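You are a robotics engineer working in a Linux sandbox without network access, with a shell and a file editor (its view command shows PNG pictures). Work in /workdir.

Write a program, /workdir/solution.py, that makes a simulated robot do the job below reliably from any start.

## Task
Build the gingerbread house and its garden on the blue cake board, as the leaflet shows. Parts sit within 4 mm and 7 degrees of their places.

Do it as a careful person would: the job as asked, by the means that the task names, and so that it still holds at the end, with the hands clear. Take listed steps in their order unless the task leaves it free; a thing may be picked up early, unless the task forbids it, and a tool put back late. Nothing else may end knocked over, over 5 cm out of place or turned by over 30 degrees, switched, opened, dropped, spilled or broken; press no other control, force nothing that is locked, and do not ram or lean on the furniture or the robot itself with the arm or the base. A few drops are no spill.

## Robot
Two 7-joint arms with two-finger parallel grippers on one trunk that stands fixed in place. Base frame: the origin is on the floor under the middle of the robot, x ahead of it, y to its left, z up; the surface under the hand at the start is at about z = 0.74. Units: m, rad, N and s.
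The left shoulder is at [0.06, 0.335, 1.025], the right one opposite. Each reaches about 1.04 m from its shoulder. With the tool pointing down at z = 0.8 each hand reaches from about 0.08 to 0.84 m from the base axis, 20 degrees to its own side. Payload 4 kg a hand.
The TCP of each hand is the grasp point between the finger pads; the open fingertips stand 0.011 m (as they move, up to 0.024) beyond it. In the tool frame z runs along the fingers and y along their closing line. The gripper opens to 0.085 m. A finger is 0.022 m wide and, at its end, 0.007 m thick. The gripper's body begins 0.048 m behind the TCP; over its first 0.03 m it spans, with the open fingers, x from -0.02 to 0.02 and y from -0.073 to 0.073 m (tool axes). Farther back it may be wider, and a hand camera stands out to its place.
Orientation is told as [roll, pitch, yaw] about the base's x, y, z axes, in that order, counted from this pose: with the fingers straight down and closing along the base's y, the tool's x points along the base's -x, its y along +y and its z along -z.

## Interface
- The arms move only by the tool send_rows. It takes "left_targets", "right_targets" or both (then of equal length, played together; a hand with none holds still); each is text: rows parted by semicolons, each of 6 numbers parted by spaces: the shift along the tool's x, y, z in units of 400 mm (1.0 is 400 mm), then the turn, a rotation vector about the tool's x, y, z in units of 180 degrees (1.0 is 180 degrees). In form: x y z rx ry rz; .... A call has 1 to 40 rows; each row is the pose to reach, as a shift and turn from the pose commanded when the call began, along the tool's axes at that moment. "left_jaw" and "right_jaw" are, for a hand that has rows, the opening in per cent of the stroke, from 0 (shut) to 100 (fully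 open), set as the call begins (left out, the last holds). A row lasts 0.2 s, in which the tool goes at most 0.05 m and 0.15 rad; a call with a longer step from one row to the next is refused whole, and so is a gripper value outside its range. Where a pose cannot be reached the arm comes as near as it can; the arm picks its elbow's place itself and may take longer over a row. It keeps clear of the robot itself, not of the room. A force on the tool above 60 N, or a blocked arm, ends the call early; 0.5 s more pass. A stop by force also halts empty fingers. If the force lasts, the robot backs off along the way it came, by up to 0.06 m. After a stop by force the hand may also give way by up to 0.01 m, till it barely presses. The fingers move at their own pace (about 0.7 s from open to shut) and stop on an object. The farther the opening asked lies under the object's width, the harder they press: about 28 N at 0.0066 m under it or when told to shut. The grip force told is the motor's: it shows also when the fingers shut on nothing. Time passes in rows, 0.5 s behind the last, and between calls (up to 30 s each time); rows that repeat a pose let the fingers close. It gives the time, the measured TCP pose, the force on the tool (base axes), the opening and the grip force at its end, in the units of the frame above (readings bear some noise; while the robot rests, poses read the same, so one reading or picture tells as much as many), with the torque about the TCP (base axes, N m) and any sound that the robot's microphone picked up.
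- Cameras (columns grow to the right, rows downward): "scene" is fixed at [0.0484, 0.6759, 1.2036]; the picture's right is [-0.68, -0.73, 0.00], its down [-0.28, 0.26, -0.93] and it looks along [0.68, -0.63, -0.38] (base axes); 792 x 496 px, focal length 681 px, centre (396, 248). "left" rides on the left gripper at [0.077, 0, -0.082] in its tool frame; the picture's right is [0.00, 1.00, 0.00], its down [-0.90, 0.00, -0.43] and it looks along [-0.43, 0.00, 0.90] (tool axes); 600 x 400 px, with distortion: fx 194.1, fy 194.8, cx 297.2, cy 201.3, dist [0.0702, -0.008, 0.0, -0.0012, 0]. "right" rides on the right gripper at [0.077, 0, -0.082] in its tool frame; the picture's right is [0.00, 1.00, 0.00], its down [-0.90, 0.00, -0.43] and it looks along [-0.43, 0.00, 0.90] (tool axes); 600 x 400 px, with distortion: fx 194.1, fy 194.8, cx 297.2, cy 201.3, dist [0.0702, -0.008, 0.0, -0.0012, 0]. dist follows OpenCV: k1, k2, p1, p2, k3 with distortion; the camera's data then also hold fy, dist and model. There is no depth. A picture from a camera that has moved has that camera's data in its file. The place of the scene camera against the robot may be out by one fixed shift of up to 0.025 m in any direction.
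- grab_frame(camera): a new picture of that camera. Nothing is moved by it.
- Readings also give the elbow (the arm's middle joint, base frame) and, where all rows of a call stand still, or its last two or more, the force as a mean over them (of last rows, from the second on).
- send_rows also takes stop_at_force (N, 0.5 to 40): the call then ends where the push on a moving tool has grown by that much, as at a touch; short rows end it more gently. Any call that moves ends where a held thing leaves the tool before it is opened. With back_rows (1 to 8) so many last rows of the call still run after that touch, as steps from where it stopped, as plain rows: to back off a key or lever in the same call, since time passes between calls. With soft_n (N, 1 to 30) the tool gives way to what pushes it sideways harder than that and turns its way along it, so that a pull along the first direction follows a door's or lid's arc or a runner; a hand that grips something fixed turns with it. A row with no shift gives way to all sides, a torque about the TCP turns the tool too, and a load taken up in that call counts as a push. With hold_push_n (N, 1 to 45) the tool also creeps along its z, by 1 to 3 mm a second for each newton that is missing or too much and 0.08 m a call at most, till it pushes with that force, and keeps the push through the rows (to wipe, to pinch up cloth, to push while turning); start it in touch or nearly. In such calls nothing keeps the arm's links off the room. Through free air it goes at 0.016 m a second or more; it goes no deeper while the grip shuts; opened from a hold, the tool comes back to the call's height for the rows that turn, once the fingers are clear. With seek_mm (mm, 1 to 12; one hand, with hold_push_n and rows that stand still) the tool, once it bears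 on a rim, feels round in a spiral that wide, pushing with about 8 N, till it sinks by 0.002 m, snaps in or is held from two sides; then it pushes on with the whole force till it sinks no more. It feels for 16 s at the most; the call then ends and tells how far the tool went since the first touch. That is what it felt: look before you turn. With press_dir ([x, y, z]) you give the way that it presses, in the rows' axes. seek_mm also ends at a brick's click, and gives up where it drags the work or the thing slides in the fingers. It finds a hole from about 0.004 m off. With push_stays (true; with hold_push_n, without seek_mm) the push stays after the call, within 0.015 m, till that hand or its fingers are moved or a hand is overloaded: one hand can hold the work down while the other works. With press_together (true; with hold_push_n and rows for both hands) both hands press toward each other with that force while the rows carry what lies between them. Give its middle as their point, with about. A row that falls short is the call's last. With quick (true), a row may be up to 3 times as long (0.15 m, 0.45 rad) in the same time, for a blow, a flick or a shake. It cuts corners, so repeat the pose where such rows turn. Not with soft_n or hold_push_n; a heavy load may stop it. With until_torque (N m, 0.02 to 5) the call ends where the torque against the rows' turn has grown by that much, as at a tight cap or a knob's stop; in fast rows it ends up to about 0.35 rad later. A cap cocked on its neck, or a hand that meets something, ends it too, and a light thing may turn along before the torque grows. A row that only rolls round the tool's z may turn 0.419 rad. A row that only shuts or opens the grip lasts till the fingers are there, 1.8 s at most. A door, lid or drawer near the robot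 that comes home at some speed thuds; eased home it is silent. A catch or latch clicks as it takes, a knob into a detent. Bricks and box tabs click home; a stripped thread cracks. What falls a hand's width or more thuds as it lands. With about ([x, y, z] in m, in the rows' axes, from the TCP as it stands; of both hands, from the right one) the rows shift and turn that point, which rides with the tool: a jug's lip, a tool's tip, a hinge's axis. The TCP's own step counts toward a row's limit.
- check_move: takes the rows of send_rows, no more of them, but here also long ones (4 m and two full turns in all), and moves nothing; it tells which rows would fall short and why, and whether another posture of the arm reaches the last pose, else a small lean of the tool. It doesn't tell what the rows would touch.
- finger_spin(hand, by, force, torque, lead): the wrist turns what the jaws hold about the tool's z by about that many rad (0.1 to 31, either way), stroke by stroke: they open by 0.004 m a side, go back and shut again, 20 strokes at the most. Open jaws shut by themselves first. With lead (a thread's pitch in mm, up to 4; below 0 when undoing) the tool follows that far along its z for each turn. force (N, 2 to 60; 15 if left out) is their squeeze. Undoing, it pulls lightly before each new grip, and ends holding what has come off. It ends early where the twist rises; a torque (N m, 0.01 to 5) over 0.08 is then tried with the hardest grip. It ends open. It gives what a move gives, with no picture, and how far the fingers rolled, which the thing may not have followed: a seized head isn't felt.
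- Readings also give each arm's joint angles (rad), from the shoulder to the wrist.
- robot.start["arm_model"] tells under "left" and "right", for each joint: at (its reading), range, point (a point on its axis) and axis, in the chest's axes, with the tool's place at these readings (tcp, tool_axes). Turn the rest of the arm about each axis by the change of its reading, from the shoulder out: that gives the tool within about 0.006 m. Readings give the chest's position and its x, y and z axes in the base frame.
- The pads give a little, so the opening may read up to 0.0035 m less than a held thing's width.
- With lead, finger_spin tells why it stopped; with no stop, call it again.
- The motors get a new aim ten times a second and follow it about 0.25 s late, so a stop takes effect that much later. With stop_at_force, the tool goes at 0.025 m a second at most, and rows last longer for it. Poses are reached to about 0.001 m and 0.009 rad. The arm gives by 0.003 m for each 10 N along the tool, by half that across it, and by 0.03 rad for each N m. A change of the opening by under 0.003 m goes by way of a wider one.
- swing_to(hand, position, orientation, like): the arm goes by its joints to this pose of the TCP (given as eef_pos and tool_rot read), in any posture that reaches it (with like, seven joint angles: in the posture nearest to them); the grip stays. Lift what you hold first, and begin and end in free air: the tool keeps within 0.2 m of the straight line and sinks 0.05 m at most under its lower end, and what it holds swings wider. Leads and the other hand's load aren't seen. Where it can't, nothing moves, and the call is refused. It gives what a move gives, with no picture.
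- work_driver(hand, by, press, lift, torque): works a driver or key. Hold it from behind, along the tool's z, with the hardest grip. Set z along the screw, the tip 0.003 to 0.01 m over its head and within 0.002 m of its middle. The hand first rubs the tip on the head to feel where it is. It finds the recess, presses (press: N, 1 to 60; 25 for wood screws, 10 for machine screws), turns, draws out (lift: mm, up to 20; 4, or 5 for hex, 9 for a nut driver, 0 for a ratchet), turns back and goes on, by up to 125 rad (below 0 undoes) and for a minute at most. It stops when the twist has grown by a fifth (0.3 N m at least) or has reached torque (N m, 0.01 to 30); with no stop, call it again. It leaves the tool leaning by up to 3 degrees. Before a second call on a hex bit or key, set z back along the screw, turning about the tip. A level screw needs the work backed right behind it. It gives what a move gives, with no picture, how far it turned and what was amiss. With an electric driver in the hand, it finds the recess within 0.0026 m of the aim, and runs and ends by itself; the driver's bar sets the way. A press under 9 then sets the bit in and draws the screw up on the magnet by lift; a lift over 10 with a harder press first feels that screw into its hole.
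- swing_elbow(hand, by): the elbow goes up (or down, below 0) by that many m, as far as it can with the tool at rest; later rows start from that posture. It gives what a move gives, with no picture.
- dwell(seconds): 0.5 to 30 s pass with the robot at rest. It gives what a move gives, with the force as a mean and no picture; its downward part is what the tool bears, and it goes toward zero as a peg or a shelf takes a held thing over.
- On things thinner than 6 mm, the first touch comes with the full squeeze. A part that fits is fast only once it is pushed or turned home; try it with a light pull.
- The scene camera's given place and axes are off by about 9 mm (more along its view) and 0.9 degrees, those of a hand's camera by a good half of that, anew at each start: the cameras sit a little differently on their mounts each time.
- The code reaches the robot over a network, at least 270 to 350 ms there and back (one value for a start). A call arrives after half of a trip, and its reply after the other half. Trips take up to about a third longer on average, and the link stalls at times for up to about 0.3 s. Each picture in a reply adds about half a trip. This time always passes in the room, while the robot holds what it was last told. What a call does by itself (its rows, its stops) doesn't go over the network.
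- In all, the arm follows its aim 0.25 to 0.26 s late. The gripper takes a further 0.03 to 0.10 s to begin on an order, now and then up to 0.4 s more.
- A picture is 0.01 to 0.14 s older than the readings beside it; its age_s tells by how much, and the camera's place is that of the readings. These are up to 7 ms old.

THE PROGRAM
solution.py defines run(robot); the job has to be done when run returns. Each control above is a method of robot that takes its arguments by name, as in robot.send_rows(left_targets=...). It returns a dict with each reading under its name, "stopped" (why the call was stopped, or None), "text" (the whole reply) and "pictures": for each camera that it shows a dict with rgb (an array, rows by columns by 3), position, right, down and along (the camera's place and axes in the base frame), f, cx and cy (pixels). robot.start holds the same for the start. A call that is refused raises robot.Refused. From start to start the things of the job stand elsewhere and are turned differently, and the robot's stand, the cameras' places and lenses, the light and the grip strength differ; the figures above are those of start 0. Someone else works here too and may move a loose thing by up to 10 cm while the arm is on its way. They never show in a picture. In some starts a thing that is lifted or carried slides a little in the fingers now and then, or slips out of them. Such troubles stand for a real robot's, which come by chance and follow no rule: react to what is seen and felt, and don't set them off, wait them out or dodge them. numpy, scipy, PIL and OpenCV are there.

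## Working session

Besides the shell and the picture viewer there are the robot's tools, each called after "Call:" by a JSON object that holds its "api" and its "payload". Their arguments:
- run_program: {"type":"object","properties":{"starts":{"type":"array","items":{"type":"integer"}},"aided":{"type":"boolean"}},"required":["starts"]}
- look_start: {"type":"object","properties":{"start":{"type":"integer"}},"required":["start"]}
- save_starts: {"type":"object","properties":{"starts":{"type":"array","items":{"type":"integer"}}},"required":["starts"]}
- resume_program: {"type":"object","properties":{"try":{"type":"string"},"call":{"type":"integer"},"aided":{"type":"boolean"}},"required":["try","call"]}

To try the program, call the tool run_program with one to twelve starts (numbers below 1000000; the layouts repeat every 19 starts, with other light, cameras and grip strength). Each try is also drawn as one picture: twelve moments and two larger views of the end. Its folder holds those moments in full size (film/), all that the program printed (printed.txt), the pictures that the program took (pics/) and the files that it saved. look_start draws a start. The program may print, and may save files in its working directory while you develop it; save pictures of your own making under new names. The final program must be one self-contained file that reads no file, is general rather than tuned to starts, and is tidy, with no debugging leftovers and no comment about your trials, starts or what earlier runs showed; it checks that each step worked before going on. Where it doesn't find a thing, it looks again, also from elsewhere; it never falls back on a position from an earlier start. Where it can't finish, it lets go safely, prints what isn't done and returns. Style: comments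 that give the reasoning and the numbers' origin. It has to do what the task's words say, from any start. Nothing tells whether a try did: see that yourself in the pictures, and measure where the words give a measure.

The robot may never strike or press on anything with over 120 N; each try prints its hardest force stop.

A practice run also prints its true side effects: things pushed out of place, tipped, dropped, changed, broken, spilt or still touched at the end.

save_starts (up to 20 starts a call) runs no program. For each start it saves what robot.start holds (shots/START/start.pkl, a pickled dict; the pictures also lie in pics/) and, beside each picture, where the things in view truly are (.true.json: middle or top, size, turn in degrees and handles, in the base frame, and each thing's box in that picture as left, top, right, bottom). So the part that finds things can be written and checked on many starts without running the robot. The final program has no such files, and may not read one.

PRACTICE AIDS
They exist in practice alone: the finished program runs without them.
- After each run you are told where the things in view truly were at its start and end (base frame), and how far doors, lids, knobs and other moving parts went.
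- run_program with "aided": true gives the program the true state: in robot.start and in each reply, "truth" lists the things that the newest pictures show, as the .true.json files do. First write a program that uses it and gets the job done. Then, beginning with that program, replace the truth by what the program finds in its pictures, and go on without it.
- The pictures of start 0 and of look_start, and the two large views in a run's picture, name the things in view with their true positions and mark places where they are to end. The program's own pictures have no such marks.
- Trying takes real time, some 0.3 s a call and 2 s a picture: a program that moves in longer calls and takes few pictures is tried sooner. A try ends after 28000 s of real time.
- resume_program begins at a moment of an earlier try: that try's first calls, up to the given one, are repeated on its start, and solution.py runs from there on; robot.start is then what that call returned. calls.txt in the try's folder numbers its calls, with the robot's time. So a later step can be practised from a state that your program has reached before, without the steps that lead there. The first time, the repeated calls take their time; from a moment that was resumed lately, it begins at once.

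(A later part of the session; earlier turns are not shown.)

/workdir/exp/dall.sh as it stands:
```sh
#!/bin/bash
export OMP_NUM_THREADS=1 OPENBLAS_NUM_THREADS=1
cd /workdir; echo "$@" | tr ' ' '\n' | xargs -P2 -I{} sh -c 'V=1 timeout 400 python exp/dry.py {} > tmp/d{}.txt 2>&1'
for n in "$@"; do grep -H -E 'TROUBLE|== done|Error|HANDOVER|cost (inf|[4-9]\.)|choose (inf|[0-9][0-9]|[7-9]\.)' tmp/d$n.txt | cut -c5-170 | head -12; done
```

```bash
cd /workdir && cat src/30_vision.py
```

```text
# -------------------------------------------------------------------------------------- vision

# The hand camera in the tool frame, as its pictures give it; the true mount is found at each start.
MOUNT = shift((76.8, 0, -81.4)) @ turn((-.3486, -.3486, 1.5413))
PIXEL = .6      # scatter of one edge point; thrice what is seen, since neighbours err alike


def spreads(shifts, turns):
    """The covariance of a twist with these standard deviations (mm, rad)."""
    return np.diag(np.r_[np.broadcast_to(shifts, 3), np.broadcast_to(turns, 3)] ** 2.)


def seen_from(at, doubt):
    """The covariance of a twist at this pose, as that of a twist at the origin."""
    axes = at[:3, :3]
    change = np.block([[axes, np.cross(at[:3, 3], axes.T).T], [0 * axes, axes]])
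    return change @ doubt @ change.T


class Body:
    """A thing and its pose: in the base frame or, while an arm holds it, in that arm's tool frame."""

    def __init__(self, shape, at, doubt=spreads(5, .05)):
        self.shape, self.pose, self.doubt, self.arm, self.seat = shape, at, doubt, None, None

    def place(self, view=None):
        """Its pose in the base frame, now or in a view."""
        if self.arm is None:
            return self.pose
        return (view.tools[self.arm] if view else self.arm.tool) @ self.pose

    def middle(self):
        return carried(self.place(), self.shape.middle[None])[0]

    def loosen(self, shifts, turns):
        """Allows for its having moved by so much about its middle."""
        self.doubt = seen_from(shift(self.shape.middle), spreads(shifts, turns))


def white_of(rgb):
    """The camera's colour cast, from the bright grey pixels (mostly the table)."""
    pixels = rgb[::4, ::4].reshape(-1, 3).astype(float)
    grey = pixels[(pixels.min(1) > 120) & (pixels.max(1) < 245) & (np.ptp(pixels, axis=1) < 40)]
    return np.median(grey / grey[:, :1], axis=0) if len(grey) > 500 else np.full(3, np.nan)


def looks_of(rgb):
    """How much each pixel has each look (0 to 255), by colour ratios that shade hardly changes."""
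    r, g, b = np.moveaxis(rgb + 8, -1, 0)
    warm, rich = np.log(r / g), np.log(r / b)
    maps = np.zeros((PLAIN + 1,) + r.shape, np.float32)
    maps[RED] = ramp(warm - .3 * rich, .35, .6)
    maps[GREEN] = ramp(warm, .18, -.05) * ramp(rich - warm, .35, .55)
    brown = ramp(rich, .25, .5) * ramp(warm, .05, .15) * (1 - maps[RED]) * (1 - maps[GREEN])
    # Biscuit and wood lie on two near curves; this line between them sorts 98 % of their pixels.
    # Beside green, biscuit is blurred into the colour of wood.
    maps[BISCUIT] = brown * np.maximum(ramp(warm + .57 * b / r, .565, .615), cv2.dilate(maps[GREEN], np.ones((5, 5))))
    maps[WOOD] = brown - maps[BISCUIT]
    maps[BLUE] = ramp(-rich, .35, .6)
    maps[WHITE] = ramp(np.abs(rich), .55, .3) * ramp(b, 50, 90)
    maps[ICING] = ramp(cv2.morphologyEx(b, cv2.MORPH_TOPHAT, np.ones((9, 9))), 10, 45)
    maps[PLAIN] = 1
    return (maps * ramp(np.maximum(r, np.maximum(g, b)), 30, 50) * 255).astype(np.uint8)


class View:
    """Where a hand camera stands and how both hands stand in its way; with a picture once it is taken."""

    def __init__(self, arm, tools, widths, rgb=None):
        self.arm, self.tools, self.rgb = arm, tools, rgb
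        self.hands = [(gripper(widths[a]), tools[a]) for a in tools]
        self.wobble, self.covers = Body(None, np.eye(4)), {}

    @cached_property
    def looks(self):
        return looks_of((self.rgb / np.nanmedian(self.arm.whites, axis=0)).astype(np.float32))

    @cached_property
    def likes(self):
        """How far each pixel speaks for each surface; one of no known look, as on a blurred edge, says little."""
        looks = np.moveaxis(self.looks[:PLAIN], 0, -1).astype(np.float32)
        unknown = np.maximum(255 - looks[..., :ICING].sum(-1, keepdims=True), 0)
        return np.minimum(looks @ LIKE.T + .4 * unknown, 255).astype(np.uint8)

    @cached_property
    def features(self):
        points, marks = cv2.SIFT_create().detectAndCompute(cv2.cvtColor(self.rgb, cv2.COLOR_RGB2GRAY), None)
        return np.array([point.pt for point in points]), marks

    @property
    def camera(self):
        return self.tools[self.arm] @ self.arm.mount.pose @ self.wobble.pose

    def pixels(self, points):
        """Pixels of points in the camera frame, and which of them are in the picture."""
        lens = self.arm.lens
        k1, k2, p1, p2, k3 = lens['dist']
        depth = np.maximum(points[..., 2], 1)
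        x, y = points[..., 0] / depth, points[..., 1] / depth
        rr = np.minimum(x * x + y * y, 4)       # the lens formula folds back far outside the picture
        grow = 1 + rr * (k1 + rr * (k2 + rr * k3))
        u = lens['f'] * (x * grow + 2 * p1 * x * y + p2 * (rr + 2 * x * x)) + lens['cx']
        v = lens['fy'] * (y * grow + 2 * p2 * x * y + p1 * (rr + 2 * y * y)) + lens['cy']
        rows, columns = lens['rgb'].shape[:2]
        return np.stack([u, v], -1), (depth > 20) & (u > 3) & (u < columns - 4) & (v > 3) & (v < rows - 4)

    def rays(self, pixels):
        """The lines of sight of pixels, as unit vectors in the base frame."""
        lens = self.arm.lens
        matrix = np.array([(lens['f'], 0, lens['cx']), (0, lens['fy'], lens['cy']), (0, 0, 1)])
        flat = cv2.undistortPoints(np.array(pixels, float).reshape(-1, 1, 2), matrix, np.array(lens['dist']))[:, 0]
        return unit(np.c_[flat, np.ones(len(flat))]) @ self.camera[:3, :3].T

    def unexplained(self, bodies):
        """The pixels that neither a hand nor one of the bodies covers; the board and racks cover nothing."""
        rows, columns = self.rgb.shape[:2]
        grid = np.mgrid[1.5:columns:4, 1.5:rows:4].T
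        eye, far = self.camera[:3, 3], None
        covered = np.zeros(grid.shape[:2], np.uint8)
        for shape, at in self.hands + [(body.shape, body.place(self)) for body in bodies if body.shape not in BASES]:
            if (shape, at.tobytes()) not in self.covers:
                far = eye + 1200 * self.rays(grid) if far is None else far
                self.covers[shape, at.tobytes()] = shape.blocks(carried(inv(at), eye[None])[0], carried(inv(at), far))
            covered |= self.covers[shape, at.tobytes()].reshape(covered.shape)
        covered = cv2.dilate(cv2.resize(covered, (columns, rows), interpolation=cv2.INTER_NEAREST), np.ones((5, 5)))
        return (covered == 0) & (self.rgb.max(-1) > 40)

    def hidden(self, points, bodies, hands=True):
        """Which points (base frame) lie behind one of the bodies or a hand."""
        eye = self.camera[:3, 3]
        result = np.zeros(len(points), bool)
        for shape, at in self.hands * hands + [(body.shape, body.place(self)) for body in bodies]:
            back = inv(at)
            result[~result] = shape.blocks(carried(back, eye[None])[0], carried(back, points[~result]))
        return result

    def outline(self, body, bodies, every=1):
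        """The body's edge points that show in this view, in its frame: places, outward ways, looks."""
        edges = {name: column[::every] for name, column in body.shape.edges.items()}
        at = body.place(self)
        into = inv(self.camera) @ at
        sight = unit(inv(into)[:3, 3] - edges['at'])
        outward = np.cross(edges['tangent'], sight)
        steep = norm(outward, axis=1) > .25     # an edge seen end on has no clear sides
        outward = unit(outward)
        first, second = dot(edges['first'], sight), dot(edges['second'], sight)
        sharp, line = edges['kind'] == SHARP, edges['kind'] == LINE
        # A sharp edge shows where one of its faces turns away, or where the two differ in look.
        border = (first > .1) & (edges['look'] != edges['other'])
        shows = np.where(sharp, border | (first * second < 0), np.where(line, first > .3, dot(outward, edges['first']) >= 0))
        look = np.where(sharp & ~border & (first < .1), edges['other'], edges['look'])
        toward = np.where((first > 0)[:, None], edges['second'], edges['first'])
        outward[sharp & (dot(outward, toward) < 0)] *= -1
        # The line of sight touches a ball or a rod a little nearer than its middle.
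        lean = (edges['radius'] / norm(inv(into)[:3, 3] - edges['at'], axis=1))[:, None]
        points = edges['at'] + edges['radius'][:, None] * (outward * np.sqrt(np.maximum(1 - lean ** 2, 0)) + sight * lean)
        keep = np.flatnonzero(shows & steep & (look != PLAIN) & self.pixels(carried(into, points))[1])
        # A point just outside the edge must be in plain view too, or the edge cannot be told.
        beside = carried(at, points[keep] + np.where(line[keep], 0, 1.5)[:, None] * outward[keep])
        lost = self.hidden(beside, bodies)
        # Nor can biscuit be told against biscuit behind it.
        brown = ~lost & (look[keep] == BISCUIT)
        behind = beside[brown] + 300 * unit(beside[brown] - self.camera[:3, 3])
        lost[brown] = self.hidden(behind, [other for other in bodies if other.shape in PARTS], hands=False)
        # Nor a stick with beads or a ring near it: lines of sight are followed down to 2 mm above the board.
        for board, by in itertools.product([b for b in bodies if b.shape is BOARD and b is not body], (-2, 1.5, 4)):
            white = ~lost & (look[keep] == WHITE)
            near = carried(at, points[keep[white]] + by * outward[keep[white]])
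            sights = unit(near - self.camera[:3, 3])
            lengths = (near[:, 2] - board.pose[2, 3] - 2) / np.maximum(-sights[:, 2], .1)
            lost[white] = self.hidden(near + lengths[:, None] * sights, [board], hands=False)
        keep = keep[~lost]
        if self.rgb is not None:    # black pixels are a hand's, where its model falls short
            u, v = (self.pixels(carried(into, points[keep]))[0].T + .5).astype(int)
            keep = keep[self.rgb[v, u].max(-1) > 40]
        return points[keep], outward[keep], look[keep]

    def slopes(self, body, points, outward):
        """Pixels of edge points, their run per mm outward, and the edges' answers to twists of body and camera."""
        into = inv(self.camera) @ body.place(self)
        seen, seen_outward = carried(into, points), outward @ into[:3, :3].T
        pixels = self.pixels(seen)[0]
        run = (self.pixels(seen + .1 * seen_outward)[0] - pixels) / .1
        scale = norm(run, axis=1, keepdims=True)
        return (pixels, run / scale, scale * np.c_[outward, np.cross(points, outward)],
                -scale * np.c_[seen_outward, np.cross(seen, seen_outward)])

    def offsets(self, pixels, ways, look, reach):
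        """How many pixels along its way the picture has each edge, and how clear that edge is (0 to 1)."""
        steps = np.arange(-reach - 2.5, reach + 2.6, .5)
        u, v = np.moveaxis(pixels[:, None] + steps[:, None] * ways[:, None], -1, 0).astype(np.float32)
        rows = len(self.rgb)
        colour = cv2.remap(self.rgb.astype(np.float32), u, v, cv2.INTER_LINEAR, borderMode=cv2.BORDER_REPLICATE)
        line = (look == ICING)[:, None]
        sheet = (np.where(line, BISCUIT, look[:, None]) * rows + np.clip(v, 0, rows - 1)).astype(np.float32)
        alike = cv2.remap(np.vstack(self.looks), u, sheet, cv2.INTER_LINEAR) / 255

        def near(values, by):
            return values[:, 4 + by:len(steps) - 4 + by]

        blue = colour[..., 2]
        ridge = near(blue, 0) - (near(blue, -4) + near(blue, 4)) / 2
        change = near(colour, 2) - near(colour, -2)
        strength = np.select([line, look[:, None] == GREEN], [ridge, change @ (1, -1, 0)], norm(change, axis=-1))
        # White on the white table shows only by being brighter than its shadow.
        brighter = (look == WHITE)[:, None] * ramp(near(blue, -3) - near(blue, 3), 5, 30)
        inner, outer = np.maximum(near(alike, -3), near(alike, -4)), np.minimum(near(alike, 3), near(alike, 4))
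        fits = np.where(line, np.maximum(near(alike, -4), near(alike, 4)), inner * np.maximum(1 - outer / np.maximum(inner, .01), brighter))
        before, here, after = strength[:, :-2], strength[:, 1:-1], strength[:, 2:]
        clear = fits[:, 1:-1] * ramp(here, 8, 40) * ((here >= before) & (here > after))
        best = np.arange(len(pixels)), np.argmax(clear * np.exp(-(steps[5:-5] / reach) ** 2), axis=1)
        bend = np.minimum(before[best] - 2 * here[best] + after[best], -1e-6)
        return steps[5:-5][best[1]] + .25 * np.clip((before[best] - after[best]) / bend, -2, 2), clear[best]


WOBBLE = spreads(.3, .0015)     # what calibration leaves of a camera's error, anew in each view


def weighed(slopes, trust, look):
    """Least-squares weights of edge points. Blur makes a whole outline seem up to 0.3 pixels too fat or too thin."""
    shared = trust * (look != ICING)
    return slopes.T * trust - np.outer(slopes.T @ shared, shared) / (shared.sum() + 1 / .3 ** 2)


def fit(views, movers, bodies, reaches=(6, 4, 3, 2, 2), mounts=(), start=None):
    """Moves the movers (and mounts) till their edges lie on those in the pictures.

    Each one's pose and doubt count as what is known beforehand, and are replaced by the result.
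    The bodies are all that may stand in the way; the first mover may start from another pose.
    Returns for each mover how many of its edge points should show and what share of these was
    found within a pixel.
    """
    unknown = [*movers, *mounts, *(view.wobble for view in views)]
    known = [(u.pose, inv(u.doubt)) for u in (*movers, *mounts)] + [(np.eye(4), inv(WOBBLE))] * len(views)
    columns = {u: np.arange(6 * k, 6 * k + 6) for k, u in enumerate(unknown)}
    bodies = list({*bodies, *movers})
    outlines = {}
    if start is not None:
        movers[0].pose = start
    for count, reach in enumerate(reaches):
        blocks, tally = [], {mover: np.zeros(2) for mover in movers}
        for view, mover in itertools.product(views, movers):
            if count % 2 == 0:
                outlines[view, mover] = view.outline(mover, bodies)
            points, outward, look = outlines[view, mover]
            if len(points):
                pixels, ways, by_body, by_camera = view.slopes(mover, points, outward)
                offset, clear = view.offsets(pixels, ways, look, reach)
                moving = [mover, view.wobble] + [view.arm.mount] * (view.arm.mount in mounts)
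                blocks.append((np.concatenate([columns[u] for u in moving]),
                               np.hstack([by_body, by_camera, by_camera][:len(moving)]), offset, clear, look))
                tally[mover] += len(points), np.sum((clear > .3) & (np.abs(offset) < 1))
        step = np.zeros(6 * len(unknown))
        for tolerance in reach * np.array([1, .5, .3, .2, .2]):
            weight, pull = np.zeros((len(step), len(step))), np.zeros(len(step))
            for u, (before, sure) in zip(unknown, known):
                weight[np.ix_(columns[u], columns[u])] = sure
                pull[columns[u]] = sure @ twist(inv(u.pose) @ before)
            for index, slopes, offset, clear, look in blocks:
                trust = clear / PIXEL ** 2 / (1 + ((offset - slopes @ step[index]) / tolerance / 2) ** 2) ** 2
                weights = weighed(slopes, trust, look)
                weight[np.ix_(index, index)] += weights @ slopes
                pull[index] += weights @ offset
            step = np.linalg.solve(weight, pull)
        for u in unknown:
            u.pose = u.pose @ untwist(step[columns[u]])
    doubt = inv(weight)
    for u in unknown:
        u.doubt = doubt[np.ix_(columns[u], columns[u])]
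    return [(shown, found / max(shown, 1)) for shown, found in tally.values()]


def blur_of(shape, doubt):
    """The standard deviation of the shape's worst known key point."""
    slopes = np.concatenate([np.broadcast_to(np.eye(3), (len(shape.keys), 3, 3)),
                             np.cross(shape.keys[:, None], np.eye(3))], -1)
    return np.sqrt(np.einsum('kij,jl,kil->k', slopes, doubt, slopes).max())


def foreseen(view, body, bodies):
    """The blur that would be left of a body's pose after a picture from this view."""
    points, outward, look = view.outline(body, bodies, 2)
    slopes = view.slopes(body, points, outward)[2]
    return blur_of(body.shape, inv(inv(body.doubt) + weighed(slopes, np.full(len(look), 1 / PIXEL ** 2), look) @ slopes))
```

```bash
cd /workdir && cat src/40_search.py
```

```text
# -------------------------------------------------------------------------------------- search

def find_leaflet(views, table):
    """The leaflet as a body, from features of its print that two pictures share; None if too few do."""
    points = [np.zeros((0, 3))]
    for one, other in itertools.combinations(views, 2):
        pairs = cv2.BFMatcher().knnMatch(one.features[1], other.features[1], 2)
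        pairs = np.array([(a.queryIdx, a.trainIdx) for a, b in pairs if a.distance < .8 * b.distance])
        if len(pairs):
            eyes = one.camera[:3, 3], other.camera[:3, 3]
            rays = one.rays(one.features[0][pairs[:, 0]]), other.rays(other.features[0][pairs[:, 1]])
            across = np.cross(*rays)
            depths = [dot(np.cross(eyes[1] - eyes[0], ray), across) / (dot(across, across) + 1e-9) for ray in rays[::-1]]
            a, b = (eye + depth[:, None] * ray for eye, depth, ray in zip(eyes, depths, rays))
            points.append((a + b)[(norm(a - b, axis=1) < 12) & (norm(across, axis=1) > .2) & (depths[0] > 100)] / 2)
    points = np.vstack(points) - table * Z
    points = points[(points[:, 2] > 25) & (points[:, 2] < 260) & (norm(points, axis=1) < 1300)]
    if len(points) < 40:
        return None
    # Slid down a slope of 60 degrees, the card's points fall on the line of its foot.
    turns = spin(np.arange(-45, 45, .5))
    local = carried(inv(turns), points)
    feet = local[..., 0] - local[..., 2] / np.tan(np.radians(60))
    levels = np.arange(500, 1200, 2)
    votes = [np.convolve(np.histogram(foot, levels)[0], np.hanning(11), 'same') for foot in feet]
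    way, level = np.unravel_index(np.argmax(votes), np.shape(votes))
    on = np.abs(feet[way] - levels[level]) < 10
    ends = np.sort(local[way, on, 1])[[1, -2]] if on.sum() > 30 else (0, 0)
    # The print is 385 mm wide, with a margin of 20. What is not seen of it may lie on either side.
    return leaflet(turns[way] @ shift((np.median(feet[way, on]), np.mean(ends), table)),
                   max(410 - np.ptp(ends) / 2, 215)) if 280 < np.ptp(ends) < 430 else None


def leaflet(foot, half):
    """A card of size A3 that leans back at 60 degrees from the middle of its foot."""
    return Body(Shape('leaflet', [Prism([(0, 0), (230, 0), (152, 263)], 1, -half, half)], cell=3), foot)


# How far a pixel of each look (columns) speaks for a surface (rows). At a half it says nothing
# either way: icing lies on biscuit, and parts stand on the board and the racks.
LIKE = np.array([[1, .5, .5, 0, 0, 0, .6], [.7, 1, 0, 0, 0, 0, 0], [0, 0, 1, 0, 0, 0, .5], [.5, .5, .5, 1, 0, 0, .3],
                 [.7, .5, .5, 0, 1, 0, .3], [0, 0, 0, 0, 0, .55, .45], [.4, 0, 0, 0, 0, 0, .6], [0] * 7], np.float32)
TELLING = 2 * LIKE.max(1) - 1       # the most that a surface can say; white says little on a white table


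class Witness:
    """Judges poses of a shape by the colours that the pictures have where it would be."""

    def __init__(self, shape, views, bodies, holder=None):
        self.shape = shape
        self.sights = [(view, inv(view.camera) @ (view.tools[holder] if holder else np.eye(4)), view.unexplained(bodies))
                       for view in views]

    def judge(self, poses, count=600, hides=None):
        """For each pose the area (square pixels) that speaks for it less that against it, and the most that could."""
        at, normal, look, each = self.shape.sample(count)
        gain, shown = np.zeros((2, len(poses)))
        for view, eye, free in self.sights:
            into = (eye @ poses).astype(np.float32)
            seen = carried(into, at)
            facing = -np.einsum('nij,ni->nj', into[:, :3, :3], into[:, :3, 3]) @ normal.T - dot(at, normal)
            which, patch = np.nonzero(facing > 0)
            seen = seen[which, patch]
            pixels, inside = view.pixels(seen)
            u, v = ((pixels.T + .5) * inside).astype(int)
            area = (inside & free[v, u]) * facing[which, patch] * each * view.arm.lens['f'] ** 2 / dot(seen, seen) ** 1.5
            if hides:
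                area *= ~view.hidden(carried(view.camera, seen), hides, hands=False)
            gain += np.bincount(which, area * (view.likes[v, u, look[patch]] / 127.5 - 1), len(poses))
            shown += np.bincount(which, area * TELLING[look[patch]], len(poses))
        return gain, shown

    def spots(self, look, points):
        """Which points have this look in the pictures that show them, of which there must be two."""
        votes, seen = np.zeros((2, len(points)))
        for view, eye, free in self.sights:
            pixels, inside = view.pixels(carried(eye.astype(np.float32), points.astype(np.float32)))
            u, v = (pixels[inside].T + .5).astype(int)
            votes[inside] += free[v, u] * cv2.dilate(view.looks[look], np.ones((3, 3)))[v, u] / 255
            seen[inside] += free[v, u]
        return (votes > 1.5) & (votes > .65 * seen)

    def climb(self, poses, floor=-np.inf, keep=50):
        """Improves the best of the poses by ever smaller random steps; returns the best few."""
        flat = self.shape in BASES

        def score(tried, count):
            gain = self.judge(tried, count)[0]
            sunk = floor - 3 - carried(tried, self.shape.sample(100)[0])[..., 2].min(1)
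            return gain - np.abs(gain) * ramp(sunk, 0, 10)

        middle = shift(self.shape.middle)
        poses = poses[np.argsort(-score(poses, 100))[:keep]]
        for size in np.geomspace(.3, .02, 8 if flat else 14):
            steps = RANDOM.normal(size=(len(poses), 400 // keep, 6)) * size * np.repeat((.6 * self.shape.radius, 1), 3)
            steps *= (RANDOM.random(steps.shape) < .6) * ((1, 1, 0, 0, 0, 1) if flat else 1)
            steps[:, 0] = 0
            tried = poses[:, None] @ middle @ untwist(steps.reshape(-1, 6)).reshape(len(poses), -1, 4, 4) @ inv(middle)
            scores = score(tried.reshape(-1, 4, 4), 100 if size > .1 else 300).reshape(len(poses), -1)
            poses = tried[np.arange(len(poses)), scores.argmax(1)][np.argsort(-scores.max(1))]
            keep = max(6, round(keep * .8))
            poses = poses[:keep]
        return poses


def nearest_views(views, point, count):
    """The views that have the point in plain sight, the nearest first."""
    showing = [view for view in views
               if view.pixels(carried(inv(view.camera), point[None]))[1][0] and not view.hidden(point[None], [])[0]]
    return sorted(showing, key=lambda view: norm(view.camera[:3, 3] - point))[:count]


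def guesses(shape, look, spots, count=2000):
    """Random poses that put a patch of this look on one of the spots: upright, lying, or any way."""
    rests = np.array([np.eye(4), spin(90, X), spin(-90, X), spin(90, Y)])[RANDOM.integers(4, size=count)]
    leans = turn(RANDOM.normal(size=(count, 3)) * RANDOM.choice((.02, .2, 1), (count, 1)))
    turns = spin(RANDOM.uniform(0, 360, count)) @ (np.eye(4) if shape in BASES else leans @ rests)
    at, normal, looks, _ = shape.sample(600)
    anchors = RANDOM.choice(at[(looks == look) & ((normal[:, 2] > .9) | (shape not in BASES))], count)
    return shift(RANDOM.choice(spots, count)) @ turns @ shift(-anchors)


def sightings(shape, views, bodies, low, high, floor):
    """Yields, for the largest unexplained blobs of the shape's colour between two corners, the
    poses that explain the blob best and the views that show it."""
    look = RED if shape is ROOF else shape.solids[0].face
    grid = np.stack(np.meshgrid(*map(np.arange, low, high, (6, 6, 6))), -1)
    spots = Witness(shape, views, bodies).spots(look, grid.reshape(-1, 3)).reshape(grid.shape[:3])
    blobs = ndimage.label(ndimage.maximum_filter(spots, 5 if shape in BASES else 3))[0] * spots
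    sizes = np.bincount(blobs[spots])
    for blob in np.argsort(-sizes)[:4]:
        if sizes[blob] > sizes.max() / (4 if shape in BASES else 20):
            points = grid[blobs == blob]
            near = nearest_views(views, np.median(points, axis=0), 5)
            if len(near) > 1:
                yield Witness(shape, near, bodies).climb(guesses(shape, look, points), floor), near


def credit(body, views, bodies):
    """How well the pictures bear out a body's pose: its colours' share for less against, and its area."""
    others = [other for other in bodies if other is not body]
    hides = [body] + [other for other in others if other.shape in BASES]
    gain, shown = Witness(body.shape, views, others, body.arm).judge(body.pose[None], hides=hides)
    return gain[0] / max(shown[0], 1), shown[0]


def stick_scores(views, body, bodies, ways):
    """For each way from a lollipop's ball, the length (pixels) over which the pictures show a stick there.

    A stick is a white stripe that differs from what lies on either side of it, if only by its
    shading. Where there is plainly none, a third of the length counts against the way.
    """
    scores = np.zeros(len(ways))
    for view in views:
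        into = inv(view.camera) @ body.place(view)
        ball, axes = carried(into, LOLLIPOP.keys)[1], ways @ into[:3, :3].T
        points = ball + np.arange(14, 51, 3)[:, None, None] * axes
        pixels, inside = view.pixels(points)
        lengths = norm(view.pixels(points + 3 * axes)[0] - pixels, axis=-1)
        u, v = np.moveaxis((pixels + .5) * inside[..., None], -1, 0).astype(int)
        clear = inside & view.unexplained([])[v, u] & (norm(np.cross(unit(points), ball), axis=-1) > 14.5)
        clear[clear] = ~view.hidden(carried(view.camera, points[clear]), bodies, hands=False)
        beside = 3 + 1.7 * norm(points, axis=-1, keepdims=True) / view.arm.lens['f']
        across, blue = unit(np.cross(axes, points)), view.rgb[..., 2].astype(np.float32)
        left, *middle, right = (cv2.remap(blue, view.pixels(points + by * across)[0].astype(np.float32), None, cv2.INTER_LINEAR)
                                for by in (-beside, -1.5, 0, 1.5, beside))
        bright, dark = np.max(middle, 0), np.min(middle, 0)
        contrast = np.maximum(bright - np.maximum(left, right), np.minimum(left, right) - dark)
        shows = view.looks[WHITE, v, u] / 255 * ramp(contrast, 4, 20) * ramp(dark / (bright + 1), .4, .6)
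        scores += np.sum(lengths * clear * (4 * shows - 1) / 3, 0)
    return scores


def stick_fits(ball, bodies, ways):
    """Which ways from a lollipop's ball lead neither into the table nor into a thing; the rings on a base are hollow."""
    points = carried(ball.place(), LOLLIPOP.keys[1] + np.array([25, 37, 49])[:, None, None] * ways)
    fixed = [body for body in bodies if body.arm is None]
    fits = points[..., 2] > min(carried(body.pose, body.shape.corners)[:, 2].min() for body in fixed) - 1
    for body in fixed:
        local = carried(inv(body.pose), points)
        fits &= (body.shape.distance(local) > -1) | (local[..., 2] > -1) & (body.shape in BASES)
    return fits.all(0)


def find_stick(body, views, bodies):
    """Turns a lollipop about its ball if the stick points elsewhere than thought; returns False if no way is borne out.

    Beads and icing are white stripes too, so another way must be far better than the expected ones.
    """
    others = [other for other in bodies if other is not body]
    ball = Body(BALL, body.pose, body.doubt)
    ball.arm = body.arm
    if not measure(ball, views, others):
        return True
    ways = directions(4000)
    scores = np.where(stick_fits(ball, others, ways) | bool(body.arm), stick_scores(views, ball, others, ways), -99)
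    expected = scores[ways[:, 2] < -np.cos(.25)].max()
    if scores.max() < max(12, 30 + 3 * expected):
        return expected > -4
    centre = shift(LOLLIPOP.keys[1])
    body.pose = ball.pose @ centre @ frame(-ways[scores.argmax()], X) @ inv(centre)
    body.doubt = body.doubt + seen_from(centre, spreads(0, .1))
    return True


def measure(body, views, bodies, hint=None):
    """Fits a body to the pictures, near where it is thought to be; returns whether they bear it out.

    The fit is tried with a short and a long reach for the edges, from the hinted pose and, unless
    most edges are found, from those of many likely poses that agree best with the colours.
    An unlikely result must be up to a third better than a likely one.
    """
    if body.shape is LOLLIPOP and not find_stick(body, views, bodies):
        return False
    known, best, result = (body.pose, body.doubt), (0, 0), None

    def starts():
        yield known[0], (2, 2, 2)
        yield (known[0], (6, 4, 3, 2, 2)) if hint is None else (hint, (3, 2, 2))
        if best[1] < .65:
            steps = RANDOM.multivariate_normal(np.zeros(6), known[1], 3000) * RANDOM.choice((1, 2, 5), (3000, 1))
            poses = known[0] @ untwist(steps)
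            witness = Witness(body.shape, views, [other for other in bodies if other is not body], body.arm)
            for at in poses[np.argsort(-witness.judge(poses, 100)[0])[:4]]:
                yield at, (5, 3, 2, 2)

    for start, reaches in starts():
        body.pose, body.doubt = known
        shown, share = fit(views, [body], bodies, reaches, start=start)[0]
        colours, moved = credit(body, views, bodies)[0], twist(inv(known[0]) @ body.pose)
        worth = share * (1 + min(colours, 1)) * (1 - ramp(np.sqrt(moved @ inv(known[1]) @ moved), 1.5, 4.5) / 4)
        if shown > 12 and share > .4 and colours > .1 and worth > 1.03 * best[0]:
            best, result = (worth, share), (body.pose, body.doubt)
    body.pose, body.doubt = result or known
    return result is not None


def search(shape, views, bodies, low, high, floor):
    """Looks for a part between two corners; returns it as a body, or None."""
    if shape is LOLLIPOP:
        ball = search(BALL, views, bodies, low, high, floor)
        found = ball and Body(LOLLIPOP, shift(ball.middle() - LOLLIPOP.keys[1]), spreads(2, .05))
        if found:
            measure(found, nearest_views(views, ball.middle(), 5), bodies)
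        return found
    best, found = 0, None
    for poses, near in sightings(shape, views, bodies, low, high, floor):
        poses = [at for k, at in enumerate(poses) if all(shape.apart(at, other) > 4 for other in poses[:k])]
        # Half a turn leaves a roof panel as it was, but swaps the zigs and zags of its icing.
        for at in poses + [at @ ROOF.alike[1] for at in poses if shape is ROOF]:
            body = Body(shape, at, spreads(4, .1))
            shown, share = fit(near, [body], bodies, (5, 4, 3, 2))[0]
            colours, area = credit(body, near, bodies)
            if shown > 12 and share > .4 and colours > .25 and share * colours * area ** .2 > best:
                best, found = share * colours * area ** .2, body
    return found


def search_base(shape, views, bodies, table):
    """Looks for the board or a rack on the table; returns it as a body, or None."""
    top = table - shape.box[0, 2]
    best, found = 0, None
    for poses, near in sightings(shape, views, bodies, (250, -750, top), (1050, 750, top + 1), -np.inf):
        # The slabs are nearly square, so each quarter turn is tried; beads or packed parts tell the right one.
        centre = shift(shape.solids[0].box.mean(0))
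        for quarter in spin([0, 90, 180, 270]):
            body = Body(shape, poses[0] @ centre @ quarter @ inv(centre), spreads((15, 15, 1), (.002, .002, .08)))
            _, share = fit(near, [body], bodies, (12, 8, 6, 4, 3, 2))[0]
            packed = [credit(Body(part, body.pose @ at), near, bodies)[0] for part, at in PACKED.get(shape, ())]
            worth = share * max(credit(body, near, bodies)[0], 0) * (1 + np.mean(packed or [0]))
            if worth > max(best, .1):
                best, found = worth, body
    return found
```

```bash
cd /workdir && awk 'length>120 {print FILENAME":"FNR": "length": "$0}' src/*.py | cut -c5-
```

```text
20_shapes.py:112: 121:             yield along([self.a, self.b], step)[0], side * self.way, NONE, NONE, self.radius, ROUND, self.face, self.face
20_shapes.py:184: 128:         return *(patches[name][taken].astype(np.float32) for name in ('at', 'normal')), patches['look'][taken], area[-1] / count
20_shapes.py:226: 122: POINTED = plate('pointed tree half', [(4.5, 32), (4.5, 2), (6.5, 0)] + TIERS + [(8.5, 67), (13, 67), (0, 94)], face=GREEN)
20_shapes.py:233: 127: CHIMNEY = Shape('chimney', [Prism(mirrored([(0, 15), (15, 0), (18.5, 0), (19, 7.5), (11, 16), (11, 42)]), 1, -12, 12, BISCUIT),
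20_shapes.py:279: 121: TRAY = Shape('tray', [block((-36.5, 213.5), (-34.5, 273.5), (-8, 0), WOOD), *rails((-32, 32), 0), *rails((-33, 211), 70)]
30_vision.py:151: 125:         shows = np.where(sharp, border | (first * second < 0), np.where(line, first > .3, dot(outward, edges['first']) >= 0))
30_vision.py:157: 122:         points = edges['at'] + edges['radius'][:, None] * (outward * np.sqrt(np.maximum(1 - lean ** 2, 0)) + sight * lean)
30_vision.py:209: 140:         fits = np.where(line, np.maximum(near(alike, -4), near(alike, 4)), inner * np.maximum(1 - outer / np.maximum(inner, .01), brighter))
30_vision.py:285: 121:     return blur_of(body.shape, inv(inv(body.doubt) + weighed(slopes, np.full(len(look), 1 / PIXEL ** 2), look) @ slopes))
40_search.py:14: 121:             depths = [dot(np.cross(eyes[1] - eyes[0], ray), across) / (dot(across, across) + 1e-9) for ray in rays[::-1]]
40_search.py:52: 121:         self.sights = [(view, inv(view.camera) @ (view.tools[holder] if holder else np.eye(4)), view.unexplained(bodies))
40_search.py:67: 121:             area = (inside & free[v, u]) * facing[which, patch] * each * view.arm.lens['f'] ** 2 / dot(seen, seen) ** 1.5
40_search.py:166: 128:         left, *middle, right = (cv2.remap(blue, view.pixels(points + by * across)[0].astype(np.float32), None, cv2.INTER_LINEAR)
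40_search.py:176: 121:     """Which ways from a lollipop's ball lead neither into the table nor into a thing; the rings on a base are hollow."""
50_arm.py:99: 121:         able = (length > 280) & (length < REACH) & (abs(twirl) < 2.4) & (bend > .22) & (bend < 1.92) & (abs(roll) < 2.85)
50_arm.py:111: 127:         """From each ball of the other arm, as it stands or at other tool poses, to each of this one; not from hand to hand."""
50_arm.py:162: 126:                 a, b = (shift(RANDOM.uniform((0, 0, 0), (150, 200, 60)) @ (-at[:3, 2], self.side * Y, Z)) @ at for at in ends)
50_arm.py:169: 126:         for least, stops in ((least, stops) for least in (min(.4, *self.posture(ends)[2] - .05), .17) for stops in corners()):
50_arm.py:181: 122:                 if not np.all(sound | (norm(leg[:, :3, 3] - start[:3, 3], axis=1) < 30) & (self.strain(start) == np.inf)):
50_arm.py:211: 126:         """Moves through the poses; returns whether a force stopped it. A Kalman filter keeps track of the commanded place."""
60_grasps.py:25: 127:     x, y, z = np.moveaxis(carried(inv(tips).astype(np.float32), np.vstack([patches['at'], corners]).astype(np.float32)), -1, 0)
60_grasps.py:44: 124:     holds = facing & (width > 5) & (width < 80.5) & (np.sum(wider, 0) < 3) & ~((abs(x) < 24) & (z < -35) | (z < -70)).any(1)
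60_grasps.py:193: 136:                     least = min(least, gap(gripper(opening(wide)), backed(moving, shares), [(gripper(held), still)], every=every).min())
60_grasps.py:198: 123:     """The cost and number of the grasp that costs least at all the sites together; the cost is infinite if none serves."""
70_scene.py:9: 127: KIT = [WALL, DOOR, WINDOW, ROOF, FORKED, POINTED, FENCE, GATE, LOLLIPOP, WALL, ROOF, FORKED, POINTED, FENCE, LOLLIPOP, CHIMNEY]
70_scene.py:84: 129:                     tool = shift(np.multiply(place, (1, arm.side, 1))) @ spin(-lean, Y) @ spin(bearing * arm.side) @ frame(-Z, X)
70_scene.py:100: 121:         effort = arm.strain(tools) / 2 + abs(roll - arm.joints[6]) / 3 + ramp(bend, .8, .5) + RANDOM.uniform(0, 2, count)
70_scene.py:140: 131:             tools = np.concatenate([tools, self.viewpoints(arm, body.middle(), near + 60, near + 250, self.table + 20, busy)[:15]])
70_scene.py:170: 131:         return np.all(abs(carried(inv(at), point[None])[0] - base.shape.middle)[:2] < np.ptp(base.shape.box, axis=0)[:2] / 2 + rim)
70_scene.py:269: 130:         suspects = [body for body in self.parts() if point is not None and body.seat is None and norm(body.middle() - point) < 10]
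70_scene.py:278: 124:         for low, high, height in ([] if point is None else [(point[:2] - 200, point[:2] + 200, 145)]) + [(*TABLE_ZONE, 50)]:
70_scene.py:280: 122:                 body = search(shape, views, self.bodies, (*low, self.table + 4), (*high, self.table + height), self.table)
70_scene.py:285: 128:             if shape in self.missing() and all(shape.apart(body.pose, at) > 20 for body in self.parts() if body.shape is shape):
70_scene.py:287: 122:                 if measure(body, nearest_views(views, body.middle(), 4), self.bodies) and shape.apart(body.pose, at) < 12:
80_job.py:33: 121:         """For each step its places that have no part yet, the farthest first. A part once accepted has all the limit."""
80_job.py:37: 121:         return [sorted([(shape, place) for shape, place in step if not any(body.seat is place for body in self.parts())],
80_job.py:61: 122:         return self.sites(body.shape, body.pose @ spin(leans, X), body, 2 * body.shape.box[1, 2] * np.radians(abs(leans)))
80_job.py:64: 124:         """The cost, number and arm of the best grasp: one that serves at the place too, else one that allows a handover."""
80_job.py:96: 121:         """What it costs to put the held part at one of the poses as it now lies in the hand, the best pose and its lift.
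80_job.py:119: 132:         cost = sum(np.maximum(arm.strain(at), arm.strain(backed(at, 1.5))) for arm, at in ((giver, tools), (taker, tools @ second)))
80_job.py:120: 122:         cost += (places[:, 2] - self.table) / 150 + ramp(norm((places - self.board.pose[:3, 3])[:, :2], axis=1), 200, 100)
80_job.py:160: 129:                 raise Trouble(f'the fingers shut to {arm.width:.1f} mm on the {body.shape.name}, not {width:.1f}', body.middle())
80_job.py:226: 136:         if Meeting(body.shape, inv(body.pose), giver.width).room(grip, width) > 1 and taker.strain(backed(tool, [0, 1])).max() < np.inf:
80_job.py:280: 133:         if not measure(body, views, self.bodies) or blur_of(body.shape, body.doubt) > 1.5 or exact and self.misfit(body, place) > .6:
80_job.py:292: 122:         if not measure(body, views, self.bodies) or blur_of(body.shape, body.doubt) > 2 or self.misfit(body, place) > .75:
80_job.py:340: 126:                 poses[1::20] = tray.pose @ shift(np.linspace((5, 204.5, 13.5), (175, 204.5, 13.5), count // 20)) @ spin(90, X)
80_job.py:355: 123:             if body not in but and gap(shape, leaving(at, way)[::2], [(body.shape, there)]).min() < (0 if loose else -2.5):
80_job.py:368: 121:         gaps = gap(BOARD, shift(np.outer(np.arange(0, self.first_place[0] - before[0, 3] - 41, -5), X)) @ before, others)
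80_job.py:374: 125:         rings, yaws, leans = zip(*itertools.product([place for _, place in STEPS[6]], range(0, 360, 15), range(-30, 31, 10)))
80_job.py:375: 127:         tips = shift(np.outer(2 + 11 * abs(np.sin(np.radians(leans))), Z)) @ rings @ spin(yaws) @ spin(leans, Y) @ frame(-Z, X)
80_job.py:407: 131:         strays = [body for body in self.parts() if body.seat is None and self.over(self.board, self.board.pose, body.middle(), 10)]
```

```bash
cd /workdir && cat exp/ed.py && bash exp/dall.sh 0 17 >/dev/null; cp tmp/d0.txt tmp/base0.txt; cp tmp/d17.txt tmp/base17.txt; wc -l tmp/base0.txt tmp/base17.txt; tail -3 tmp/base0.txt
```

```text
def sub(f,a,b,n=1):
    f=[g for g in __import__('glob').glob('/workdir/src/*.py') if f in g][0] if '/' not in f else f
    s=open(f).read(); assert s.count(a)>=1,(f,a); open(f,'w').write(s.replace(a,b) if n==0 else s.replace(a,b,n))
def between(f,a,b,new):
    f=[g for g in __import__('glob').glob('/workdir/src/*.py') if f in g][0] if '/' not in f else f
    s=open(f).read(); i=s.index(a); j=s.index(b,i+1) if b else len(s); open(f,'w').write(s[:i]+new+s[j:])
  54 tmp/base0.txt
  56 tmp/base17.txt
 110 total
   take right fence w7 at [13. -0. 45.] z [-0.26  0.   -0.97] y [0. 1. 0.] lean 15 wider 0 
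   put fence lean 15 blur 0.44 cost 1.2 t89
== done 0 True calls 315 rows 2059 pics 127 cpu 89 MB 286
```

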